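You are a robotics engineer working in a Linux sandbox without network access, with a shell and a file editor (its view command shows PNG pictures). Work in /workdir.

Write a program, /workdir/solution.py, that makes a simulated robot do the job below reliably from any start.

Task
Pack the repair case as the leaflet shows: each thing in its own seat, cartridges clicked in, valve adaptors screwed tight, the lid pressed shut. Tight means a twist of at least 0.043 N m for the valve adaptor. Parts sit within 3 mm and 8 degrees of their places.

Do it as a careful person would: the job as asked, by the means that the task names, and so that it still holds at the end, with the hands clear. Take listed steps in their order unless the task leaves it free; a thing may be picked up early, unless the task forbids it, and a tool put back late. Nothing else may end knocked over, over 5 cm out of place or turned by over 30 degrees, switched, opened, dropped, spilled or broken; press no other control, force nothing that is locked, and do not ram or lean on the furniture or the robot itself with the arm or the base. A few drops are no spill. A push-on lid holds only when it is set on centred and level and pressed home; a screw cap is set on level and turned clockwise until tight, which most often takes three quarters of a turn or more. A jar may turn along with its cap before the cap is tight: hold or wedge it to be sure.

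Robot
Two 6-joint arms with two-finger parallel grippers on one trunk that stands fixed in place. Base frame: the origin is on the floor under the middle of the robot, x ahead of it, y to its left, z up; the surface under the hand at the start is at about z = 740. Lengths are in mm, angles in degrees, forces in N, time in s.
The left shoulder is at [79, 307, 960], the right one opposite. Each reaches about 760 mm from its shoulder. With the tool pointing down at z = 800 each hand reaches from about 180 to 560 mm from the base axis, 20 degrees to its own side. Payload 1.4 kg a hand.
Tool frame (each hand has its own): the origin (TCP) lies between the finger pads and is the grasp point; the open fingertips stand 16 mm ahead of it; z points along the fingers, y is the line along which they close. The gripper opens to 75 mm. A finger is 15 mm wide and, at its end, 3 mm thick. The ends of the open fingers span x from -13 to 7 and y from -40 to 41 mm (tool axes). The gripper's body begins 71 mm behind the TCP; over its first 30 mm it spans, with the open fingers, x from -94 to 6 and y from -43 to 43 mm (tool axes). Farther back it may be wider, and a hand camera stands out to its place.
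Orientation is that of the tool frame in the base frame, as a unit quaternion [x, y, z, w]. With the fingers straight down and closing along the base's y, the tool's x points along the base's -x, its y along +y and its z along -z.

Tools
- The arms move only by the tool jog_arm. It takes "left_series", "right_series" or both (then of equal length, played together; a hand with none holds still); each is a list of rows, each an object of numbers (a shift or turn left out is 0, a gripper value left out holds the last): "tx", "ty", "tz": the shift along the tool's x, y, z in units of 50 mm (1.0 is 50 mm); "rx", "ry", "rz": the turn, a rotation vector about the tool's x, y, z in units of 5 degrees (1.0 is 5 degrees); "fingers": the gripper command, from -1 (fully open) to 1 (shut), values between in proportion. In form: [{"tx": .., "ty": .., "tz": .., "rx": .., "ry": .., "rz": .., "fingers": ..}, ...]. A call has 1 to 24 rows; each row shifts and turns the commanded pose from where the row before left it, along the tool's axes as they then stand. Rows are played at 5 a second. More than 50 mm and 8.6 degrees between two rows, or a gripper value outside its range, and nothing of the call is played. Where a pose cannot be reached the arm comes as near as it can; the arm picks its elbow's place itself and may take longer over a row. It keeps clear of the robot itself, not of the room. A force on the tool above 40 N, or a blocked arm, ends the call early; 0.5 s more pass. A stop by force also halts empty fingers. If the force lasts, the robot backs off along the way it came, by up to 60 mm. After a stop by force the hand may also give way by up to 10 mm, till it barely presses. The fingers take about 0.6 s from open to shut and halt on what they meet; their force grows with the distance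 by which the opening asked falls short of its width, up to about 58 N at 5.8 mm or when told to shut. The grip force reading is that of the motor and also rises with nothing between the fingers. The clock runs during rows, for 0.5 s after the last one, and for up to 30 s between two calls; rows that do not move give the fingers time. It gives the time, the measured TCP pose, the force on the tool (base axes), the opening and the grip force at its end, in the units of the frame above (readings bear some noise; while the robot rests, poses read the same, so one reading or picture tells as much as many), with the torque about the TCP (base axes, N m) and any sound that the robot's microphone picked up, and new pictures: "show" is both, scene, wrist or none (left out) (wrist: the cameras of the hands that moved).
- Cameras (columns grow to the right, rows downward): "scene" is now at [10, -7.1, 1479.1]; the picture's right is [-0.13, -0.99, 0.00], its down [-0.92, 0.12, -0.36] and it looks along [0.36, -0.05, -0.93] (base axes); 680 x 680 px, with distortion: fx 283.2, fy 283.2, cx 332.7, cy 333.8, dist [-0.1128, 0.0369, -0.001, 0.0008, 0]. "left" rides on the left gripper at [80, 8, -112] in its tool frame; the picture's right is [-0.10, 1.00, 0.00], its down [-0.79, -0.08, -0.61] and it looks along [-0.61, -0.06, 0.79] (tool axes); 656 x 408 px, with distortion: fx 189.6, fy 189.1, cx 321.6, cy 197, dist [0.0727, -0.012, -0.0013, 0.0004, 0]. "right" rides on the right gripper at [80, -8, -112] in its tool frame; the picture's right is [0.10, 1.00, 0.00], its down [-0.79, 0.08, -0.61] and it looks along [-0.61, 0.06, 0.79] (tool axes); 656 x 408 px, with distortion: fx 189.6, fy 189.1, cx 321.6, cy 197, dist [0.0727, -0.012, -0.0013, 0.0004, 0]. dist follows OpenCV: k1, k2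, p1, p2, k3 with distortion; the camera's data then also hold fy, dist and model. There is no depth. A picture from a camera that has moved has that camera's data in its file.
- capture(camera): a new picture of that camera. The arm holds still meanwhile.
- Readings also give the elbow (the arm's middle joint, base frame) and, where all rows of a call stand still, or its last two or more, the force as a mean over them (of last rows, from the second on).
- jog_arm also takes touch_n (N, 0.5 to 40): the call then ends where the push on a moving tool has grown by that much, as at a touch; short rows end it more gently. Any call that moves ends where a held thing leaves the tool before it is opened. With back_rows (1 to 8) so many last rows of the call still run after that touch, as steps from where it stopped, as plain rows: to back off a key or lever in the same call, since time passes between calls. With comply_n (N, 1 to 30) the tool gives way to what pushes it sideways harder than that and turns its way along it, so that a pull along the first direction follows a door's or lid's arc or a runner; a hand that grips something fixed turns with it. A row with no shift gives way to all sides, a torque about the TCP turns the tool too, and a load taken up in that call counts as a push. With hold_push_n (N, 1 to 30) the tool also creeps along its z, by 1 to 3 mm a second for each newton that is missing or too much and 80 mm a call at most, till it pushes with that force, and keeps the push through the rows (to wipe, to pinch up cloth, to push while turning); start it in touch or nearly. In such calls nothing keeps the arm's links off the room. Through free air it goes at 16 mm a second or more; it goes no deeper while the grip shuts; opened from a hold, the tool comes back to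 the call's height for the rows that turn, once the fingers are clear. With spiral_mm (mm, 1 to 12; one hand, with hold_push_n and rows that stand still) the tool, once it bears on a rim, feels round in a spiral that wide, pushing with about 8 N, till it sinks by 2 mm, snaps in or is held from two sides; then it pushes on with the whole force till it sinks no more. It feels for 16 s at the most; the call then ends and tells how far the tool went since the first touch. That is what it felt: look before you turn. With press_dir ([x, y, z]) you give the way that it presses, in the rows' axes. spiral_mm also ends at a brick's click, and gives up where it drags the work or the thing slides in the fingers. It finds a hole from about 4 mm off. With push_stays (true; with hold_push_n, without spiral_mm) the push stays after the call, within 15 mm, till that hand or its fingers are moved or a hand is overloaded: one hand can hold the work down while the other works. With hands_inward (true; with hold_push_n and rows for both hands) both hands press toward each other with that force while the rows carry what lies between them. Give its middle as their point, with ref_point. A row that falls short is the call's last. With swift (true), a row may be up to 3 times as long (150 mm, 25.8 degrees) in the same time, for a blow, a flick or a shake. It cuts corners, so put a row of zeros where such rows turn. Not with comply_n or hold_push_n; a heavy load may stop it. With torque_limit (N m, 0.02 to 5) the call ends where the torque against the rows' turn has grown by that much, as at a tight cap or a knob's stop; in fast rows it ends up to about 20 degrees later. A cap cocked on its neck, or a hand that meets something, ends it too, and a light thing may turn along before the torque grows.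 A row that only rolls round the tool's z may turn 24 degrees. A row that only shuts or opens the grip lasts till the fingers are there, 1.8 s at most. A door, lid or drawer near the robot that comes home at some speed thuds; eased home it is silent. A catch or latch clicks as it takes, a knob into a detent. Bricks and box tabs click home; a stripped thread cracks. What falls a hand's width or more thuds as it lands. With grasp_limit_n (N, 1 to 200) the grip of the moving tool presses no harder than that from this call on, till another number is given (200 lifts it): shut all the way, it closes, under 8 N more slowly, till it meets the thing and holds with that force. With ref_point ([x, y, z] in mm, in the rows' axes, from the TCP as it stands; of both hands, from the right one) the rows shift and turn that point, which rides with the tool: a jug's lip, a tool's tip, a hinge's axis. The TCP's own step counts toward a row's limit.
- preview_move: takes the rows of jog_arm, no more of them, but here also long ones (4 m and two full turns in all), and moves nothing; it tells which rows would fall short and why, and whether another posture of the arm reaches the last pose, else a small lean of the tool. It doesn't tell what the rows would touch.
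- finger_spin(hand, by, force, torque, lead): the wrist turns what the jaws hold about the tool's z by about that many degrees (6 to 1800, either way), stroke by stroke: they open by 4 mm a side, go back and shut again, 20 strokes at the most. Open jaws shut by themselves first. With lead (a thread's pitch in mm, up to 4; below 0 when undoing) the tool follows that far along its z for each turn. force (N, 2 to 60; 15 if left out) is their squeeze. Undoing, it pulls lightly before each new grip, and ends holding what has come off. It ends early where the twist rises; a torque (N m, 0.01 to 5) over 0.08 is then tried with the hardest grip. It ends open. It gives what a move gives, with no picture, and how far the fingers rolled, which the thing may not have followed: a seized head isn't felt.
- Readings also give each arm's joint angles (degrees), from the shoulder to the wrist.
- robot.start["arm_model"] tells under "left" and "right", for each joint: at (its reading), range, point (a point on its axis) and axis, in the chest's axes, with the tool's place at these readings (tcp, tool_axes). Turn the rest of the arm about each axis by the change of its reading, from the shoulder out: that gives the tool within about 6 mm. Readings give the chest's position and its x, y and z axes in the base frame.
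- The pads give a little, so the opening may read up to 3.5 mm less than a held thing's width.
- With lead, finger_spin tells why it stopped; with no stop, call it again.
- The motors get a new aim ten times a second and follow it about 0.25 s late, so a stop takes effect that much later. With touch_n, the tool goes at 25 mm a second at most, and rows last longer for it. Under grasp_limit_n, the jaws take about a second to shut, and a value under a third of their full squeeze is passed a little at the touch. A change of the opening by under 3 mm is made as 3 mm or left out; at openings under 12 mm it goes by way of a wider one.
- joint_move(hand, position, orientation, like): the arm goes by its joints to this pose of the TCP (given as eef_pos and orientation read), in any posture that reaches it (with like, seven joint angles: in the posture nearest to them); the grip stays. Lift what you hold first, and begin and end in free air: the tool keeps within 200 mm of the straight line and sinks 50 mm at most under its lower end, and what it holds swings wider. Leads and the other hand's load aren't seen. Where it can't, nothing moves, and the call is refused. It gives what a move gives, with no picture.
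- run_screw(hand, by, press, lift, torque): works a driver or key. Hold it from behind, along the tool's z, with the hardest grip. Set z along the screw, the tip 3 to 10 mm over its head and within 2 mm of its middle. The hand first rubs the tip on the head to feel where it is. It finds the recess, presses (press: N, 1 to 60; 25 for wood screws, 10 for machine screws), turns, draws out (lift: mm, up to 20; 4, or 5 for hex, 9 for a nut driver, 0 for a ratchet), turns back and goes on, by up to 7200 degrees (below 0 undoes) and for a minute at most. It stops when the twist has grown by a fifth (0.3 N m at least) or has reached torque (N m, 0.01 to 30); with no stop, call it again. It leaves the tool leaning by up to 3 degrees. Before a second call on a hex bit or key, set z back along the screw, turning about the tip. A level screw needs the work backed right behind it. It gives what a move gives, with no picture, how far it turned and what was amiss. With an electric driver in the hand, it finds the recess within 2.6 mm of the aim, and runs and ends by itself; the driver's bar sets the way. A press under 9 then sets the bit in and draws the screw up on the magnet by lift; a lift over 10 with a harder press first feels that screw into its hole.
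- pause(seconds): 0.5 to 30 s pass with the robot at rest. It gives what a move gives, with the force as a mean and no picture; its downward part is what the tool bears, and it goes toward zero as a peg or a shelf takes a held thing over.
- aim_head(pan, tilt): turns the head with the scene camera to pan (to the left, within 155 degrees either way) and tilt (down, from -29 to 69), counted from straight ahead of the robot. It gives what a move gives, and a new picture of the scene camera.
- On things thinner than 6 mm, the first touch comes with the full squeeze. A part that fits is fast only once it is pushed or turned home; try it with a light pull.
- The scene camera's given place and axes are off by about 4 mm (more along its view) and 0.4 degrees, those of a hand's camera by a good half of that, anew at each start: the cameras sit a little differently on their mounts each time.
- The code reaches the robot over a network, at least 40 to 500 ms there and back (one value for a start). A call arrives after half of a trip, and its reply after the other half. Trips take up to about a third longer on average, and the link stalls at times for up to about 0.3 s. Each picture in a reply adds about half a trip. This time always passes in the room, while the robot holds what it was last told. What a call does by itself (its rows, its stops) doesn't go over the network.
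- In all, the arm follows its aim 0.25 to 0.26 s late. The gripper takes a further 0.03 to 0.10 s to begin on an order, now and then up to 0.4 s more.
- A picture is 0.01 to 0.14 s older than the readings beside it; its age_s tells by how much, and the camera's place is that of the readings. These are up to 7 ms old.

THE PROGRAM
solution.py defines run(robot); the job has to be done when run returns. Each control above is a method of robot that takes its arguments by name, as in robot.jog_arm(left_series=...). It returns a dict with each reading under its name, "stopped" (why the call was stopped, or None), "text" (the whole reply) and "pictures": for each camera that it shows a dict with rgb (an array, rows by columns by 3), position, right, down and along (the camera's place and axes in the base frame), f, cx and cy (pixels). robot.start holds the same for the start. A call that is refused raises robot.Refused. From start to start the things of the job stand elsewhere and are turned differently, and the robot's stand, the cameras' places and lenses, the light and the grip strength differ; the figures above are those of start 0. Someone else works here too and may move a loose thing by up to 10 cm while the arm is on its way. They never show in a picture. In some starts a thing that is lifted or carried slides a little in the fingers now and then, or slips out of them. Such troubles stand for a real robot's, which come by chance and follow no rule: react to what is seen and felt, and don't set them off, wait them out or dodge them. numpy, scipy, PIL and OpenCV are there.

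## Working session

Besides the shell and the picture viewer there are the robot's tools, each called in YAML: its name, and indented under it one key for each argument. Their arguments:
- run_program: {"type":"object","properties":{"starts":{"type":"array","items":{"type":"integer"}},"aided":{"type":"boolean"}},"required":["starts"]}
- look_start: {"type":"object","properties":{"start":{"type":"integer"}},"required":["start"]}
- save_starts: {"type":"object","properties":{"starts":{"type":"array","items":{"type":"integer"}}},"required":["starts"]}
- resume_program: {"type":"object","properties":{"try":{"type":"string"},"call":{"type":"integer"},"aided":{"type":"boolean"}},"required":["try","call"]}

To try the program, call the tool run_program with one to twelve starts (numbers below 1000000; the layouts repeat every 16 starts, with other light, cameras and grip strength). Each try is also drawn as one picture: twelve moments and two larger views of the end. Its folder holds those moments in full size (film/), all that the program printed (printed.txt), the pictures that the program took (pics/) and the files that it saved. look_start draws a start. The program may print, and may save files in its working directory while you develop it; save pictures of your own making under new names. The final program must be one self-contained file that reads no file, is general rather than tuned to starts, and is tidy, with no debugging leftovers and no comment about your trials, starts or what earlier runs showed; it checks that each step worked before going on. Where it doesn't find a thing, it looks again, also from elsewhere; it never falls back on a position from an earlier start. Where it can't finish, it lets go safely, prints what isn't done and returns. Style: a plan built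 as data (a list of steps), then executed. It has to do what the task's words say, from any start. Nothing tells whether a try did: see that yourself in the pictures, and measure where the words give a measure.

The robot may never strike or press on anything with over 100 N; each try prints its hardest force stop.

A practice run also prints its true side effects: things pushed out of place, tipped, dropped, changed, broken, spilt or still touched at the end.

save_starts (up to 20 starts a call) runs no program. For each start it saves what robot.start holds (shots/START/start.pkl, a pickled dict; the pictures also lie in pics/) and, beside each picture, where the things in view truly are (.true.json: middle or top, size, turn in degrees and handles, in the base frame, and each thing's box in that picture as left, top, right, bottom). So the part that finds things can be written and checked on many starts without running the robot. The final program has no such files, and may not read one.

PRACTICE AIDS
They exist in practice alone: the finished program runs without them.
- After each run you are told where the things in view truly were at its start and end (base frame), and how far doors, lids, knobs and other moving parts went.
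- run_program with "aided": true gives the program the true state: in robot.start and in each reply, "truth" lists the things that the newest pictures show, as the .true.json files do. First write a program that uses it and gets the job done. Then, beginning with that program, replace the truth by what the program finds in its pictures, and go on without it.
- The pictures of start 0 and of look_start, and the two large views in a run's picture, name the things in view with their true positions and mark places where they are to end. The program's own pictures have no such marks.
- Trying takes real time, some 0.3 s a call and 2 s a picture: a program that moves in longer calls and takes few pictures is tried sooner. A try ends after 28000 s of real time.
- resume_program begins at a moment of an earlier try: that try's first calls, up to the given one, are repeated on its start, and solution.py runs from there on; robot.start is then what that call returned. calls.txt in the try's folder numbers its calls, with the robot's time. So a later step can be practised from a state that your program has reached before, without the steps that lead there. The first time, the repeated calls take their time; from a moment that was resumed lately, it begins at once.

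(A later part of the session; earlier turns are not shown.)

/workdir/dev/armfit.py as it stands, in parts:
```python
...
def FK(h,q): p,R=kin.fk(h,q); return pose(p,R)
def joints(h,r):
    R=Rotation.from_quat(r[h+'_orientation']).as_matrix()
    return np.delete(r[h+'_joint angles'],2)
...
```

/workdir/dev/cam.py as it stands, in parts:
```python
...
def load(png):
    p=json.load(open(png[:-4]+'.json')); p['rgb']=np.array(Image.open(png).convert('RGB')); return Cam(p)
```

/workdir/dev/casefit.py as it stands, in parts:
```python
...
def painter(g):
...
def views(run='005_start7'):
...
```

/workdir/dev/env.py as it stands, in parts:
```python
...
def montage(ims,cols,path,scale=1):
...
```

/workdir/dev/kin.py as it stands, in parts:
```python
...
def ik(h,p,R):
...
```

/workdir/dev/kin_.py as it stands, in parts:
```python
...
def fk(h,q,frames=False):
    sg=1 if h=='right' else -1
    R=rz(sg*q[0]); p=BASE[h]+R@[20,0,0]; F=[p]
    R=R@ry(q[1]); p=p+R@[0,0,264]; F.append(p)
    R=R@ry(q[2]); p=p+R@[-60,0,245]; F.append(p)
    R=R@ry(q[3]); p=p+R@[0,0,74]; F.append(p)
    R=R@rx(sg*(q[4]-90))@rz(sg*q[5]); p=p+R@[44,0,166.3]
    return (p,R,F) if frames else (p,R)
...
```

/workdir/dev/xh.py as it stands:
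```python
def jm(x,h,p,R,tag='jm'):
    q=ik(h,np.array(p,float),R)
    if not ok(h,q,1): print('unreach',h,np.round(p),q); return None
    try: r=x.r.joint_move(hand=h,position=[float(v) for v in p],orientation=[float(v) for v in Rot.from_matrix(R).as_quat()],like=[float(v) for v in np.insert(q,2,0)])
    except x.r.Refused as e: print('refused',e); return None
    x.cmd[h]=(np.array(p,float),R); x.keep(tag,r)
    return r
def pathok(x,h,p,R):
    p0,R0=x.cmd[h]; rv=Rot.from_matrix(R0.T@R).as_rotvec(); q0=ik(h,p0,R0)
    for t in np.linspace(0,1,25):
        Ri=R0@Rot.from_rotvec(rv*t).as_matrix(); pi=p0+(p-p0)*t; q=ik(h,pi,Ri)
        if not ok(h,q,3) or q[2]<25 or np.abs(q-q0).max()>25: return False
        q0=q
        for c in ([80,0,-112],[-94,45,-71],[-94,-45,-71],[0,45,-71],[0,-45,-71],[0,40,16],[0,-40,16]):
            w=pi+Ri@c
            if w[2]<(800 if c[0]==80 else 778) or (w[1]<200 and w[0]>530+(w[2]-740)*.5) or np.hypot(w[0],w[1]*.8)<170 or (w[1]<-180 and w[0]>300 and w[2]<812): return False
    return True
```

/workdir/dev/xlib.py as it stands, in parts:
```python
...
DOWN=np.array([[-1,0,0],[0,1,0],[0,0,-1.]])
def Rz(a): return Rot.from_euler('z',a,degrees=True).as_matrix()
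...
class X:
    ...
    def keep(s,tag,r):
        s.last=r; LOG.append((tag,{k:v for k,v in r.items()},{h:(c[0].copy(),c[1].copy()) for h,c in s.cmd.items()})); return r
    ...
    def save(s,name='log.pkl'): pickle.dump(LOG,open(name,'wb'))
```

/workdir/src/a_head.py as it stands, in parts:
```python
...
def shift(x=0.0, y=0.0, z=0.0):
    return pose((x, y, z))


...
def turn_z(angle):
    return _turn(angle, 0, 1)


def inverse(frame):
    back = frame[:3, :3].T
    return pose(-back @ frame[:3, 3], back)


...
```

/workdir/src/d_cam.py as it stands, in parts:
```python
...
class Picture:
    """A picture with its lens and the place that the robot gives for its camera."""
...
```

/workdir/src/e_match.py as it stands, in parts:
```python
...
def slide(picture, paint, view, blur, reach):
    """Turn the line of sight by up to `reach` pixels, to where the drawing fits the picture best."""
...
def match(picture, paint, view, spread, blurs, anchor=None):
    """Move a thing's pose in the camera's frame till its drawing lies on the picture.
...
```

```bash
cd /workdir/dev; cat > hyst.py <<'E'
from armfit import *
import json
np.set_printoptions(precision=2,suppress=True,linewidth=190)
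g=json.load(open('geo.json')); g['dark']=45; g['ao1']=.35; g['ao2']=.55; paint=painter(g)
hid=[p.hidden for h,p,_ in views() if h=='right'][0]; hid=cv2.dilate(hid.astype('u1'),np.ones((7,7),'u1'))>0
L=pickle.load(open('../runs/007_start10/log.pkl','rb')); C=shift(353,-64,740)@turn_z(-90); h='right'; E=np.eye(4); rows=[]
for t,r,c in L:
    if t=='a' or t.startswith('view'):
        P=Picture(r['pictures'][h]); P.hidden=hid; v=E@inverse(P.given)@C
        if t=='a': v=slide(P,paint,v,4,30); v=match(P,paint,v,[30,30,30,8,8,8],(6,4,3,2)).view
        m=match(P,paint,v,[30,30,30,8,8,8],(2,1.2,.8,.8)); E=m.view@inverse(inverse(P.given)@C)
        rows.append((t,m.view,m.score,P.given,kin.ik(h,*c[h]),kin.ik(h,np.array(r[h+'_eef_pos']),Rotation.from_quat(r[h+'_orientation']).as_matrix()),joints(h,r)))
pickle.dump(rows,open('hyst.pkl','wb'))
E
python3 hyst.py; cat > hyst2.py <<'E'
from armfit import *
np.set_printoptions(precision=2,suppress=True,linewidth=190)
rows=pickle.load(open('hyst.pkl','rb')); h='right'; C=shift(353,-64,740)@turn_z(-90)
t,v0,s,g0,c0,_,q0=rows[0]; M=inverse(FK(h,q0))@g0; print('score',np.mean([r[2] for r in rows]))
def trueq(v):
    T=C@inverse(v)@inverse(M); return kin.ik(h,T[:3,3],T[:3,:3])
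e0=trueq(v0)-q0; print(e0)
W=np.full((900,1800,3),255,'u1'); N=len(rows)
for j in range(6):
    y0=75+150*j; cv2.line(W,(0,y0),(1800,y0),(200,200,200))
    for col,Y in(((0,0,0),[(r[4]-c0)[j] for r in rows]),((0,0,255),[(r[6]-c0)[j] for r in rows]),((255,0,0),[3*(trueq(r[1])-r[6]-e0)[j] for r in rows])):
        pts=np.array([[10+21*i,y0-25*y] for i,y in enumerate(Y)]).astype('i4'); cv2.polylines(W,[pts],False,col,1,cv2.LINE_AA)
        for p in pts: cv2.circle(W,tuple(map(int,p)),2,col,-1)
montage([W],1,'../v/a.png')
E
python3 hyst2.py
```

```text
score 0.823270881877226
[-0.15  0.67 -0.61  0.75  0.87  1.6 ]
```

View /workdir/v/a.png

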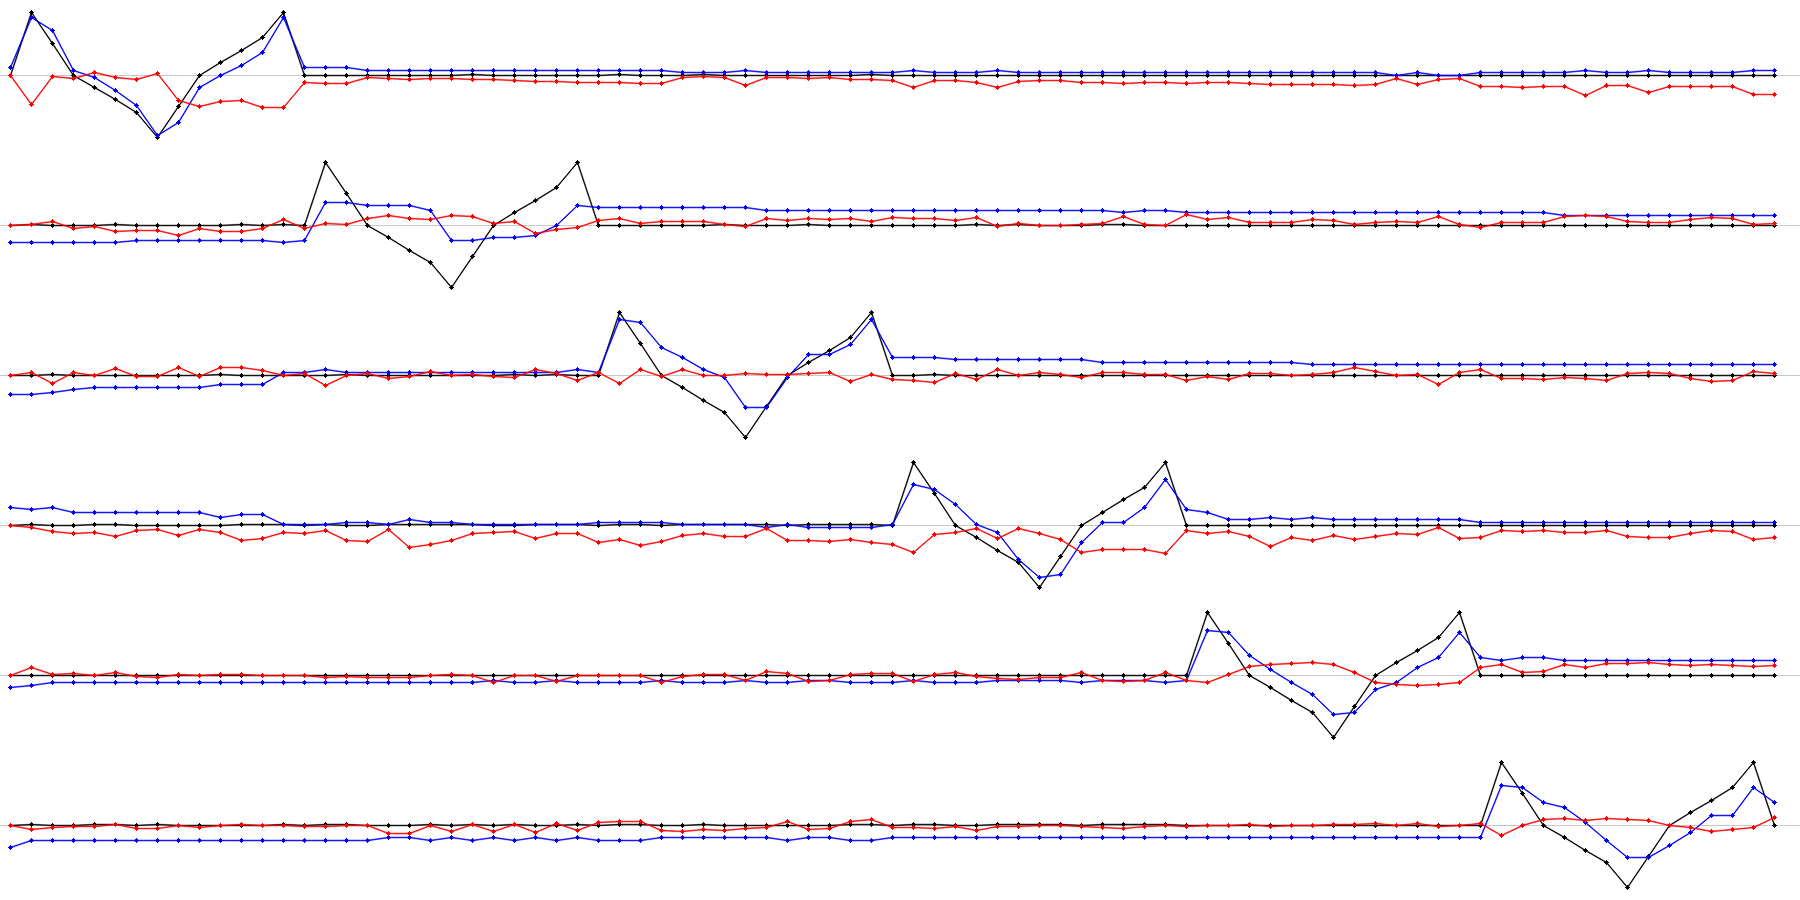

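```bash
cd /workdir
cat > dev/xj.py <<'E'
import io,contextlib
def readq(h,r):
    q=np.delete(r[h+'_joint angles'],2).astype(float); q0=q.copy()
    def f(q): p,R,F=fk(h,q,True); return np.r_[p,F[1]]
    y=np.r_[r[h+'_eef_pos'],r[h+'_elbow']]
    J=np.array([(f(q+u*.01)-f(q))/.01 for u in np.eye(6)]).T; w=np.array([1,1,1,.3,.3,0])/.1
    return q+np.linalg.solve((J.T*w**2)@J+np.eye(6)/.035**2,(J.T*w**2)@(y-f(q)))
def series(x,h,qs,tag='s',fingers=None,**kw):
    rows=[]
    for q in qs:
        p,R=fk(h,q); p0,R0=x.cmd[h]; t=R0.T@(p-p0)/50; r=np.degrees(Rot.from_matrix(R0.T@R).as_rotvec())/5
        rows.append(dict(zip(('tx','ty','tz','rx','ry','rz'),map(float,np.r_[t,r])))); x.cmd[h]=(p,R)
        if fingers is not None: rows[-1]['fingers']=fingers
    r=x.r.jog_arm(**{h+'_series':rows},**kw); x.keep(tag,r)
    if 'reach' in r['text'] or r['stopped']: print('short',tag,r['stopped'])
    return readq(h,r)
E
cat > dev/x6.py <<'E'
def run(robot):
    x=X(robot); h='right'; rng=np.random.default_rng(0); out=[]
    DB=np.array([.5,1.7,1.0,.8,.75,1.0])
    try:
        jm(x,'left',[150,520,1000],Rz(50)@DOWN)
        p=np.array([400,-84,830.]); R=Rz(20)@DOWN; jm(x,h,p+[0,0,40],R); q0=ik(h,p,R); q=series(x,h,[q0]*3)
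        for hold in(1,2,3):
            for i in range(45):
                sg=np.where(np.abs(q-q0)>1,np.sign(q0-q),rng.choice([-1,1],6)); a=sg*(DB*rng.uniform(.7,1.5 if hold>1 else 2,6)+rng.uniform(0,.4,6))
                q1=series(x,h,[q+a]*hold+[q]*2); out.append((f'pulse{hold}',q,a,q1)); q=q1
        for per,n,hi,lo in((1,20,2.2,.9),(2,11,1.6,.8),(1,10,2.2,.9)):
            for i in range(20):
                c=q0+rng.uniform(-.4,.4,6); qs=[]
                for k in range(n): qs+=[c+(-1)**k*DB*(hi+(lo-hi)*k/(n-1))*[1,1,-1,1,1,1]]*per
                q1=series(x,h,qs+[c]); out.append((f'dith{per}_{n}',q,c,q1)); q=q1
        for v in(.15,.5):
            for i in range(30):
                sg=np.where(np.abs(q-q0)>1,np.sign(q0-q),rng.choice([-1,1],6)); a=sg*(DB+rng.uniform(0,1.5,6)); b=sg*DB*.8; n=int(1.5/v)
                q1=series(x,h,[q+b+(a-b)*k/n for k in range(n+1)]); out.append((f'ramp{v}',q,a,q1)); q=q1
    finally: x.save(); pickle.dump(out,open('out.pkl','wb'))
E
cat dev/xlib.py dev/kin_.py dev/xh.py dev/xj.py dev/x6.py > solution.py
```

```text
(no output)
```

run_program:
  starts: [10]

```text
start 10: the program ran to its end; ended at 568 s after 258 calls; force stops 0; side effects: none; picture: runs/008_start10/film.png
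truly, at the start (base frame, mm): repair case middle [353.0, -64.0, 751.0], turned -90.0 degrees; tyre lever middle [428.0, 326.0, 746.0], turned -84.0 degrees; tyre lever middle [266.0, 280.0, 746.0], turned -51.0 degrees; tyre lever middle [529.0, 334.0, 746.0], turned -168.0 degrees; rim tape middle [204.0, 382.0, 748.0], turned -95.0 degrees; patch tin middle [365.0, 357.0, 749.0], turned -117.0 degrees; round spoke key middle [494.0, 72.0, 746.0], turned 40.0 degrees; brake pad middle [185.0, 284.0, 747.0], turned 173.0 degrees; brake pad middle [333.0, 176.0, 747.0], turned 174.0 degrees; glue pot middle [503.0, 230.0, 755.0], turned 12.0 degrees; marking chalk middle [345.0, 415.0, 755.0], turned -171.0 degrees; inflator head middle [321.0, 121.0, 755.0], turned -131.0 degrees; lamp cell middle [453.0, 132.0, 755.0], turned 108.0 degrees; lamp cell middle [656.0, 297.0, 755.0], turned -153.0 degrees; gas cartridge middle [253.0, -398.0, 751.0], turned -20.0 degrees; gas cartridge middle [212.0, -541.0, 751.0], turned 42.0 degrees
truly, at the end (base frame, mm): repair case middle [353.0, -64.0, 751.0], turned -90.0 degrees; tyre lever middle [428.0, 326.0, 746.0], turned -84.0 degrees; tyre lever middle [266.0, 280.0, 746.0], turned -51.0 degrees; tyre lever middle [529.0, 334.0, 746.0], turned -168.0 degrees; rim tape middle [204.0, 382.0, 748.0], turned -95.0 degrees; patch tin middle [365.0, 357.0, 749.0], turned -117.0 degrees; round spoke key middle [494.0, 72.0, 746.0], turned 40.0 degrees; brake pad middle [185.0, 284.0, 747.0], turned 173.0 degrees; brake pad middle [333.0, 176.0, 747.0], turned 174.0 degrees; glue pot middle [503.0, 230.0, 755.0], turned 12.0 degrees; marking chalk middle [345.0, 415.0, 755.0], turned -171.0 degrees; inflator head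 middle [321.0, 121.0, 755.0], turned -131.0 degrees; lamp cell middle [453.0, 132.0, 755.0], turned 108.0 degrees; lamp cell middle [656.0, 297.0, 755.0], turned -153.0 degrees; gas cartridge middle [212.0, -541.0, 751.0], turned 42.0 degrees; valve adaptor middle [229.0, -69.0, 747.0], turned 78.0 degrees
```

```bash
cd /workdir; ls; ls src dev runs; wc -l src/* dev/*.py
```

```text
dev
pics
runs
shots
solution.py
src
start0
truths.txt
v
dev:
E_left.pkl
E_right.pkl
T013.npy
armfit.py
armfit2.py
armfit3.py
b0.pkl
b1.pkl
bundle.log
bundle.py
bundle_up.py
cam.py
casefit.py
env.py
fit0.pkl
fit1.pkl
fit2.pkl
geo.json
hyst.pkl
hyst.py
hyst2.py
kin.py
kin0.py
kin_.py
leaf.py
parts0.py
rect.py
refit.py
x1.py
x2.py
x3.py
x4.py
x5.py
x6.py
xh.py
xj.py
xlib.py

runs:
002_start5
003_start5
004_start7
005_start7
006_start7
007_start10
008_start10

src:
a_head.py
b_mesh.py
d_cam.py
e_match.py
   85 src/a_head.py
   60 src/b_mesh.py
   72 src/d_cam.py
  103 src/e_match.py
   32 dev/armfit.py
   32 dev/armfit2.py
   49 dev/armfit3.py
   23 dev/bundle.py
   10 dev/bundle_up.py
   20 dev/cam.py
   79 dev/casefit.py
   18 dev/env.py
   13 dev/hyst.py
   14 dev/hyst2.py
   36 dev/kin.py
   17 dev/kin0.py
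   27 dev/kin_.py
    8 dev/leaf.py
   11 dev/parts0.py
   23 dev/rect.py
    8 dev/refit.py
   24 dev/x1.py
   40 dev/x2.py
   36 dev/x3.py
   39 dev/x4.py
   15 dev/x5.py
   20 dev/x6.py
   17 dev/xh.py
   16 dev/xj.py
   40 dev/xlib.py
  987 total
```

```bash
cd /workdir; cat dev/xlib.py dev/kin_.py dev/xh.py dev/xj.py dev/x6.py
```

```text
import numpy as np, pickle, math
from scipy.spatial.transform import Rotation as Rot
DOWN=np.array([[-1,0,0],[0,1,0],[0,0,-1.]])
def Rz(a): return Rot.from_euler('z',a,degrees=True).as_matrix()
def Ry(a): return Rot.from_euler('y',a,degrees=True).as_matrix()
def Rx(a): return Rot.from_euler('x',a,degrees=True).as_matrix()
LOG=[]
class X:
    def __init__(s,robot):
        s.r=robot; s.last=robot.start; s.cmd={}
        for h in('left','right'): s.cmd[h]=s.pose(h)
        s.keep('start',robot.start)
    def keep(s,tag,r):
        s.last=r; LOG.append((tag,{k:v for k,v in r.items()},{h:(c[0].copy(),c[1].copy()) for h,c in s.cmd.items()})); return r
    def pose(s,h): return np.array(s.last[h+'_eef_pos'],float),Rot.from_quat(s.last[h+'_orientation']).as_matrix()
    def rows(s,h,p,R,step=40,rstep=8,fingers=None):
        p0,R0=s.cmd[h]; p=np.array(p,float)
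        rv=Rot.from_matrix(R0.T@R).as_rotvec()
        n=max(1,int(math.ceil(max(np.linalg.norm(p-p0)/step,np.degrees(np.linalg.norm(rv))/rstep))))
        out=[]
        for i in range(n):
            Ri=R0@Rot.from_rotvec(rv*i/n).as_matrix()
            t=Ri.T@(p-p0)/n/50; r=np.degrees(rv)/n/5
            row=dict(tx=t[0],ty=t[1],tz=t[2],rx=r[0],ry=r[1],rz=r[2]); row={k:float(v) for k,v in row.items()}
            if fingers is not None: row['fingers']=fingers
            out.append(row)
        return out
    def go(s,h,p,R=None,step=40,rstep=8,fingers=None,show='none',tag='go',wait=0,**kw):
        if R is None: R=s.cmd[h][1]
        rows=s.rows(h,p,R,step,rstep,fingers)+[{'tx':0.0}]*wait
        s.cmd[h]=(np.array(p,float),R)
        while rows:
            part,rows=rows[:24],rows[24:]
            r=s.r.jog_arm(**{h+'_series':part},show=show if not rows else 'none',**kw)
        s.keep(tag,r)
        q,Q=s.pose(h)
        print(tag,h,'t',r['time_s'],'cmd',np.round(p,1),'err',np.round(q-p,1),'rot',np.round(np.degrees(Rot.from_matrix(Q@R.T).as_rotvec()),1),'F',r[h+'_ft_force'],'w',r[h+'_width'],r['stopped'])
        return r
    def cap(s,cam,tag='cap'): return s.keep(tag,s.r.capture(camera=cam))
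    def save(s,name='log.pkl'): pickle.dump(LOG,open(name,'wb'))
import numpy as np, math
BASE={'left':np.array([60.,300,960]),'right':np.array([60.,-300,960])}
LIM={'left':np.array([[-148,173],[-88,118],[2,175],[-88,88],[2,178],[-118,118.]]),'right':np.array([[-148,173],[-88,118],[2,175],[-88,88],[2,178],[-118,118.]])}
def rx(a): c,s=math.cos(math.radians(a)),math.sin(math.radians(a)); return np.array([[1,0,0],[0,c,-s],[0,s,c]])
def ry(a): c,s=math.cos(math.radians(a)),math.sin(math.radians(a)); return np.array([[c,0,s],[0,1,0],[-s,0,c]])
def rz(a): c,s=math.cos(math.radians(a)),math.sin(math.radians(a)); return np.array([[c,-s,0],[s,c,0],[0,0,1]])
def fk(h,q,frames=False):
    sg=1 if h=='right' else -1
    R=rz(sg*q[0]); p=BASE[h]+R@[20,0,0]; F=[p]
    R=R@ry(q[1]); p=p+R@[0,0,264]; F.append(p)
    R=R@ry(q[2]); p=p+R@[-60,0,245]; F.append(p)
    R=R@ry(q[3]); p=p+R@[0,0,74]; F.append(p)
    R=R@rx(sg*(q[4]-90))@rz(sg*q[5]); p=p+R@[44,0,166.3]
    return (p,R,F) if frames else (p,R)
def ik(h,p,R):
    sg=1 if h=='right' else -1
    W=p-R@[44,0,166.3]-BASE[h]
    phi=math.degrees(math.atan2(W[1],W[0])); Q=rz(-phi)@R; z=Q[:,2]
    th=math.degrees(math.atan2(z[0],z[2]))%360
    a=-math.degrees(math.asin(np.clip(z[1],-1,1)))
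    M=(ry(th)@rx(a)).T@Q; roll=math.degrees(math.atan2(M[1,0],M[0,0]))
    r=math.hypot(W[0],W[1])-20-74*math.sin(math.radians(th)); zz=W[2]-74*math.cos(math.radians(th))
    d=math.hypot(r,zz); L1,L2=264,math.hypot(60,245); c=(d*d-L1*L1-L2*L2)/(2*L1*L2)
    if abs(c)>1: return None
    e=math.acos(c); q2=math.degrees(math.atan2(r,zz)-math.atan2(L2*math.sin(e),L1+L2*c)); q3=math.degrees(e+math.atan2(60,245))
    return np.array([sg*phi,q2,q3,th-q2-q3,90+sg*a,sg*roll])
def ok(h,q,m=0): return q is not None and bool(np.all(q>=LIM[h][:,0]+m)&np.all(q<=LIM[h][:,1]-m))
def jm(x,h,p,R,tag='jm'):
    q=ik(h,np.array(p,float),R)
    if not ok(h,q,1): print('unreach',h,np.round(p),q); return None
    try: r=x.r.joint_move(hand=h,position=[float(v) for v in p],orientation=[float(v) for v in Rot.from_matrix(R).as_quat()],like=[float(v) for v in np.insert(q,2,0)])
    except x.r.Refused as e: print('refused',e); return None
    x.cmd[h]=(np.array(p,float),R); x.keep(tag,r)
    return r
def pathok(x,h,p,R):
    p0,R0=x.cmd[h]; rv=Rot.from_matrix(R0.T@R).as_rotvec(); q0=ik(h,p0,R0)
    for t in np.linspace(0,1,25):
        Ri=R0@Rot.from_rotvec(rv*t).as_matrix(); pi=p0+(p-p0)*t; q=ik(h,pi,Ri)
        if not ok(h,q,3) or q[2]<25 or np.abs(q-q0).max()>25: return False
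        q0=q
        for c in ([80,0,-112],[-94,45,-71],[-94,-45,-71],[0,45,-71],[0,-45,-71],[0,40,16],[0,-40,16]):
            w=pi+Ri@c
            if w[2]<(800 if c[0]==80 else 778) or (w[1]<200 and w[0]>530+(w[2]-740)*.5) or np.hypot(w[0],w[1]*.8)<170 or (w[1]<-180 and w[0]>300 and w[2]<812): return False
    return True
import io,contextlib
def readq(h,r):
    q=np.delete(r[h+'_joint angles'],2).astype(float); q0=q.copy()
    def f(q): p,R,F=fk(h,q,True); return np.r_[p,F[1]]
    y=np.r_[r[h+'_eef_pos'],r[h+'_elbow']]
    J=np.array([(f(q+u*.01)-f(q))/.01 for u in np.eye(6)]).T; w=np.array([1,1,1,.3,.3,0])/.1
    return q+np.linalg.solve((J.T*w**2)@J+np.eye(6)/.035**2,(J.T*w**2)@(y-f(q)))
def series(x,h,qs,tag='s',fingers=None,**kw):
    rows=[]
    for q in qs:
        p,R=fk(h,q); p0,R0=x.cmd[h]; t=R0.T@(p-p0)/50; r=np.degrees(Rot.from_matrix(R0.T@R).as_rotvec())/5
        rows.append(dict(zip(('tx','ty','tz','rx','ry','rz'),map(float,np.r_[t,r])))); x.cmd[h]=(p,R)
        if fingers is not None: rows[-1]['fingers']=fingers
    r=x.r.jog_arm(**{h+'_series':rows},**kw); x.keep(tag,r)
    if 'reach' in r['text'] or r['stopped']: print('short',tag,r['stopped'])
    return readq(h,r)
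def run(robot):
    x=X(robot); h='right'; rng=np.random.default_rng(0); out=[]
    DB=np.array([.5,1.7,1.0,.8,.75,1.0])
    try:
        jm(x,'left',[150,520,1000],Rz(50)@DOWN)
        p=np.array([400,-84,830.]); R=Rz(20)@DOWN; jm(x,h,p+[0,0,40],R); q0=ik(h,p,R); q=series(x,h,[q0]*3)
        for hold in(1,2,3):
            for i in range(45):
                sg=np.where(np.abs(q-q0)>1,np.sign(q0-q),rng.choice([-1,1],6)); a=sg*(DB*rng.uniform(.7,1.5 if hold>1 else 2,6)+rng.uniform(0,.4,6))
                q1=series(x,h,[q+a]*hold+[q]*2); out.append((f'pulse{hold}',q,a,q1)); q=q1
        for per,n,hi,lo in((1,20,2.2,.9),(2,11,1.6,.8),(1,10,2.2,.9)):
            for i in range(20):
                c=q0+rng.uniform(-.4,.4,6); qs=[]
                for k in range(n): qs+=[c+(-1)**k*DB*(hi+(lo-hi)*k/(n-1))*[1,1,-1,1,1,1]]*per
                q1=series(x,h,qs+[c]); out.append((f'dith{per}_{n}',q,c,q1)); q=q1
        for v in(.15,.5):
            for i in range(30):
                sg=np.where(np.abs(q-q0)>1,np.sign(q0-q),rng.choice([-1,1],6)); a=sg*(DB+rng.uniform(0,1.5,6)); b=sg*DB*.8; n=int(1.5/v)
                q1=series(x,h,[q+b+(a-b)*k/n for k in range(n+1)]); out.append((f'ramp{v}',q,a,q1)); q=q1
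    finally: x.save(); pickle.dump(out,open('out.pkl','wb'))
```

```bash
cd /workdir; cat src/a_head.py src/b_mesh.py src/d_cam.py src/e_match.py
```

```text
"""Pack the touring repair case as its leaflet shows.

The head camera finds the things on the bench. A hand camera then measures each thing, and the
case, by matching a drawing of it to the picture. The joints are steered one by one against their
friction. Lengths are in mm, angles in degrees, and a pose is a 4 x 4 matrix.
"""
import itertools
import math
from dataclasses import dataclass, field

import cv2
import numpy as np
from scipy.spatial.transform import Rotation

BENCH_Z = 740.0


# ---------------------------------------------------------------- poses

def pose(place=(0, 0, 0), turn=None):
    result = np.eye(4)
    result[:3, 3] = place
    if turn is not None:
        result[:3, :3] = turn
    return result


def shift(x=0.0, y=0.0, z=0.0):
    return pose((x, y, z))


def _turn(angle, i, j):
    result = np.eye(4)
    c, s = math.cos(math.radians(angle)), math.sin(math.radians(angle))
    result[i, i], result[i, j], result[j, i], result[j, j] = c, -s, s, c
    return result


def turn_x(angle):
    return _turn(angle, 1, 2)


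def turn_y(angle):
    return _turn(angle, 2, 0)


def turn_z(angle):
    return _turn(angle, 0, 1)


def inverse(frame):
    back = frame[:3, :3].T
    return pose(-back @ frame[:3, 3], back)


def carry(frame, points):
    return np.asarray(points, float) @ frame[:3, :3].T + frame[:3, 3]


def from_six(six):
    """The pose of a shift and a rotation vector."""
    return pose(six[:3], cv2.Rodrigues(np.radians(np.asarray(six[3:6], float)))[0])


def to_six(frame):
    return np.concatenate([frame[:3, 3], np.degrees(Rotation.from_matrix(frame[:3, :3]).as_rotvec())])


def between(first, second, share):
    """The pose at a share of the straight way from one pose to another."""
    return first @ from_six(to_six(inverse(first) @ second) * share)


def yaw_of(frame, axis=0):
    return math.degrees(math.atan2(frame[1, axis], frame[0, axis]))


def wrapped(angle, period=360.0):
    return (angle + period / 2) % period - period / 2


def norm(vector):
    return float(np.linalg.norm(vector))


# ---------------------------------------------------------------- shapes

class Mesh:
    """Small four-cornered faces, each with its outward normal and its colour."""

    def __init__(self, quads, normals, colours):
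        self.quads = np.asarray(quads, float).reshape(-1, 4, 3)
        self.normals = np.asarray(normals, float).reshape(-1, 3)
        self.colours = np.broadcast_to(np.asarray(colours, float), self.normals.shape)

    def moved(self, frame):
        return Mesh(carry(frame, self.quads), self.normals @ frame[:3, :3].T, self.colours)


def joined(meshes):
    return Mesh(*(np.concatenate([getattr(mesh, name) for mesh in meshes])
                  for name in ("quads", "normals", "colours")))


def box(xs, ys, zs, colour, step=6.0):
    cuts = [np.linspace(low, high, 1 + math.ceil((high - low) / step)) for low, high in (xs, ys, zs)]
    quads, normals = [], []
    for axis, side in itertools.product(range(3), (0, -1)):
        first, second = cuts[(axis + 1) % 3], cuts[(axis + 2) % 3]
        for i, j in itertools.product(range(len(first) - 1), range(len(second) - 1)):
            corners = [(cuts[axis][side], first[i + a], second[j + b]) for a, b in ((0, 0), (1, 0), (1, 1), (0, 1))]
            quads.append([corner[3 - axis:] + corner[:3 - axis] for corner in corners])
            normals.append(np.eye(3)[axis] * (1 if side else -1))
    return Mesh(quads, normals, colour)


def lathe(outline, sides=20, step=5.0):
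    """A body turned about z. The outline runs outward, up and inward as (radius, height, colour)."""
    angles = np.linspace(0, 2 * np.pi, sides + 1)
    spokes = np.stack([np.cos(angles), np.sin(angles), 0 * angles], 1)
    middles = (spokes[1:] + spokes[:-1]) / 2
    rings = []
    for (r0, z0, _), (r1, z1, colour) in zip(outline, outline[1:]):
        length = math.hypot(r1 - r0, z1 - z0)
        normals = (middles * (z1 - z0) + [0, 0, r0 - r1]) / length
        cuts = np.linspace((r0, z0), (r1, z1), 1 + math.ceil(length / step))
        for (ra, za), (rb, zb) in zip(cuts, cuts[1:]):
            a, b = spokes * ra + [0, 0, za], spokes * rb + [0, 0, zb]
            rings.append(Mesh(np.stack([a[:-1], a[1:], b[1:], b[:-1]], 1), normals, colour))
    return joined(rings)


def tube(inner, outer, zs, colour):
    low, high = zs
    outline = [(outer, low), (outer, high), (inner, high)] + [(inner, low)] * (inner > 0)
    return lathe([(r, z, colour) for r, z in outline], sides=max(14, int(outer * 1.6)))


def fence(half_x, half_y, thick, zs, colour):
    """Four walls round a rectangle."""
    x, y = half_x + thick, half_y + thick
    return joined([box((-x, x), (half_y, y), zs, colour), box((-x, x), (-y, -half_y), zs, colour),
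                   box((half_x, x), (-half_y, half_y), zs, colour), box((-x, -half_x), (-half_y, half_y), zs, colour)])


# ---------------------------------------------------------------- pictures

class Picture:
    """A picture with its lens and the place that the robot gives for its camera."""

    def __init__(self, data):
        self.rgb = np.asarray(data["rgb"])[..., :3].astype(np.float32)
        self.height, self.width = self.rgb.shape[:2]
        self.matrix = np.array([[data["f"], 0, data["cx"]], [0, data.get("fy", data["f"]), data["cy"]], [0, 0, 1]], float)
        self.dist = np.array(data.get("dist", np.zeros(5)), float)
        left, _, right = np.linalg.svd(np.array([data["right"], data["down"], data["along"]], float).T)
        self.given = pose(data["position"], left @ right)
        self.hidden = np.zeros((self.height, self.width), bool)

    def pixels(self, points):
        """Where points in the camera's frame show."""
        depth = np.maximum(points[..., 2], 1e-3)
        x, y = points[..., 0] / depth, points[..., 1] / depth
        r2 = np.minimum(x * x + y * y, 4.5)
        k1, k2, p1, p2, k3 = self.dist
        gain = 1 + r2 * (k1 + r2 * (k2 + r2 * k3))
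        cross = np.clip(x * y, -2.25, 2.25)
        u = x * gain + 2 * p1 * cross + p2 * (r2 + 2 * np.minimum(x * x, r2))
        v = y * gain + 2 * p2 * cross + p1 * (r2 + 2 * np.minimum(y * y, r2))
        return np.stack([u, v], -1) * np.diag(self.matrix)[:2] + self.matrix[:2, 2]

    def rays(self, pixels):
        """The lines of sight of pixels, in the camera's frame, at depth one."""
        flat = np.asarray(pixels, np.float64).reshape(-1, 1, 2)
        plane = cv2.undistortPointsIter(flat, self.matrix, self.dist, None, None, (1, 12, 0)).reshape(-1, 2)
        return np.column_stack([plane, np.ones(len(plane))])

    def shows(self, points, margin=0):
        u, v = np.moveaxis(self.pixels(points), -1, 0)
        inside = (points[..., 2] > 20) & (u > margin) & (v > margin) & (u < self.width - 1 - margin) & (v < self.height - 1 - margin)
        return inside & ~self.hidden[np.clip(v, 0, self.height - 1).astype(int), np.clip(u, 0, self.width - 1).astype(int)]


@dataclass
class Drawing:
    window: tuple
    colour: np.ndarray
    cover: np.ndarray
    depth: np.ndarray


def draw(picture, mesh, up, under=0, margin=12, fine=3):
    """Paint a mesh that is given in the camera's frame, far faces first, the first `under` faces below all."""
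    centres = mesh.quads.mean(1)
    corners = picture.pixels(mesh.quads)
    size = np.array([picture.width, picture.height])
    seen = ((centres * mesh.normals).sum(1) < 0) & (mesh.quads[..., 2].min(1) > 10)
    seen &= (corners.max(1) > 0).all(1) & (corners.min(1) < size).all(1) & (np.abs(corners).max((1, 2)) < 3000)
    faces = np.flatnonzero(seen)
    if len(faces) == 0:
        return None
    faces = faces[np.argsort(-np.linalg.norm(centres[faces], axis=1) - 1e4 * (faces < under))]
    low = np.clip(corners[faces].min((0, 1)) - margin, 0, size).astype(int)
    high = np.clip(corners[faces].max((0, 1)) + margin, 0, size).astype(int)
    width, height = high - low
    order = np.zeros((height * fine, width * fine), np.uint16)
    for rank, quad in enumerate(np.rint(((corners[faces] - low + 0.5) * fine - 0.5) * 16).astype(np.int32), 1):
        cv2.fillConvexPoly(order, quad, rank, cv2.LINE_8, 4)
    light = 0.62 + 0.38 * np.clip(mesh.normals[faces] @ up, -0.5, 1)
    palette = np.zeros((len(faces) + 1, 4), np.float32)
    palette[1:, :3], palette[1:, 3] = mesh.colours[faces] * light[:, None], 1
    painted = cv2.resize(palette[order], (width, height), interpolation=cv2.INTER_AREA)
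    nearest = cv2.dilate(order, np.ones((3 * fine, 3 * fine), np.uint8))[fine // 2::fine, fine // 2::fine]
    depth = np.concatenate([[0], centres[faces, 2]]).astype(np.float32)[nearest]
    return Drawing((slice(low[1], high[1]), slice(low[0], high[0])), painted[..., :3], painted[..., 3], depth)


def tones(rgb):
    """Brightness and two colour differences, all as logarithms, so that shade and colour cast drop out."""
    mix = np.array([[0.33, 0.34, 0.33], [0.6, -0.6, 0], [0.3, 0.3, -0.6]], np.float32)
    return np.log(rgb + 14) @ mix.T


def band(image, weight, blur):
    """The detail of an image at one scale, with the pixels of zero weight left out."""
    def smooth(sigma):
        return cv2.GaussianBlur(image * weight[..., None], (0, 0), sigma) / (cv2.GaussianBlur(weight, (0, 0), sigma)[..., None] + 1e-4)
    return smooth(blur) - smooth(2.5 * blur + 2)


def sample(image, pixels):
    flat = np.asarray(pixels, np.float32).reshape(1, -1, 2)
    return cv2.remap(image, flat, None, cv2.INTER_LINEAR, borderMode=cv2.BORDER_REPLICATE)[0]


@dataclass
class Match:
    view: np.ndarray
    score: float = 0.0
    count: int = 0
    information: np.ndarray = field(default_factory=lambda: np.zeros((6, 6)))


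def compare(picture, paint, view, blur):
    """The drawn and the real detail round a thing, or None where too little of it shows."""
    drawing = paint(picture, view, int(8 + 4 * blur))
    if drawing is None or min(drawing.cover.shape) < 8:
        return None
    weight = (~picture.hidden[drawing.window]).astype(np.float32)
    want = band(tones(cv2.GaussianBlur(drawing.colour, (0, 0), 0.6)), weight, blur)
    real = band(tones(picture.rgb[drawing.window]), weight, blur)
    reach = np.ones((3 + 2 * int(blur), 3 + 2 * int(blur)), np.uint8)
    usable = (cv2.erode(weight, reach, borderValue=0) > 0) & (cv2.dilate(drawing.cover, reach) > 0)
    return (drawing, want, real, usable) if usable.sum() > 25 else None


def slide(picture, paint, view, blur, reach):
    """Turn the line of sight by up to `reach` pixels, to where the drawing fits the picture best."""
    found = compare(picture, paint, view, blur)
    if found is None:
        return view
    drawing, want, _, usable = found
    visible = (~picture.hidden).astype(np.float32)
    whole = band(tones(picture.rgb), visible, blur) * visible[..., None]
    rows, columns = drawing.window
    area = cv2.copyMakeBorder(whole, *[reach] * 4, cv2.BORDER_CONSTANT)
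    area = area[rows.start:rows.stop + 2 * reach, columns.start:columns.stop + 2 * reach]
    overlap = cv2.matchTemplate(area, want * usable[..., None], cv2.TM_CCORR)
    energy = cv2.matchTemplate((area ** 2).sum(2), usable.astype(np.float32), cv2.TM_CCORR)
    best = np.array(cv2.minMaxLoc(overlap / np.sqrt(energy + 0.3 * (want[usable] ** 2).sum()))[3]) - reach
    middle = np.argwhere(usable).mean(0)[::-1] + [columns.start, rows.start]
    before, after = (ray / norm(ray) for ray in picture.rays([middle, middle + best]))
    return pose(turn=cv2.Rodrigues(np.cross(before, after))[0]) @ view


def match(picture, paint, view, spread, blurs, anchor=None):
    """Move a thing's pose in the camera's frame till its drawing lies on the picture.

    `spread` holds how far it may stray from `anchor` in each of its own six freedoms.
    """
    anchor = view if anchor is None else anchor
    prior = np.diag(1 / np.asarray(spread, float) ** 2)
    nudges = [from_six(0.01 * unit) for unit in np.eye(6)]
    result = Match(view)
    for blur in blurs:
        found = compare(picture, paint, view, blur)
        if found is None:
            return Match(view)
        drawing, want, real, usable = found
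        slope = np.stack(np.gradient(want, axis=(1, 0)), -1)
        strength = np.sqrt((slope ** 2).sum((2, 3)))
        depth = np.where(drawing.depth > 0, drawing.depth, cv2.dilate(drawing.depth, np.ones((9, 9), np.uint8)))
        chosen = np.argwhere(usable & (depth > 0) & (strength > 0.12 * np.percentile(strength[usable], 95)))
        if len(chosen) < 20:
            return Match(view)
        stride = 1 + len(chosen) // 9000
        rows, columns = chosen[::stride].T
        corner = np.array([drawing.window[1].start, drawing.window[0].start])
        points = carry(inverse(view), picture.rays(np.stack([columns, rows], 1) + corner) * depth[rows, columns, None])
        here = picture.pixels(carry(view, points))
        motion = np.stack([picture.pixels(carry(view @ nudge, points)) - here for nudge in nudges], -1) / 0.01
        jacobian = slope[rows, columns] @ motion
        wanted = want[rows, columns]
        weight = np.ones((len(rows), 1))
        for _ in range(8):
            got = sample(real, picture.pixels(carry(view, points)) - corner)
            gain = math.sqrt((weight * got ** 2).sum() / (weight * wanted ** 2).sum() + 1e-9)
            error = got / gain - wanted
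            size = (error ** 2).sum(1, keepdims=True)
            noise = np.median(size) + 1e-5
            weight = 1 / (1 + size / (4 * noise))
            weighted = (jacobian * weight[..., None]).reshape(-1, 6) * stride / (noise * (6 + 8 * blur ** 2))
            information = weighted.T @ jacobian.reshape(-1, 6)
            pull = weighted.T @ error.ravel() + prior @ to_six(inverse(anchor) @ view)
            view = view @ from_six(-np.linalg.solve(information + prior, pull))
        score = (got * wanted).sum() / math.sqrt((got ** 2).sum() * (wanted ** 2).sum() + 1e-9)
        result = Match(view, float(score), len(chosen), information)
    return result
```

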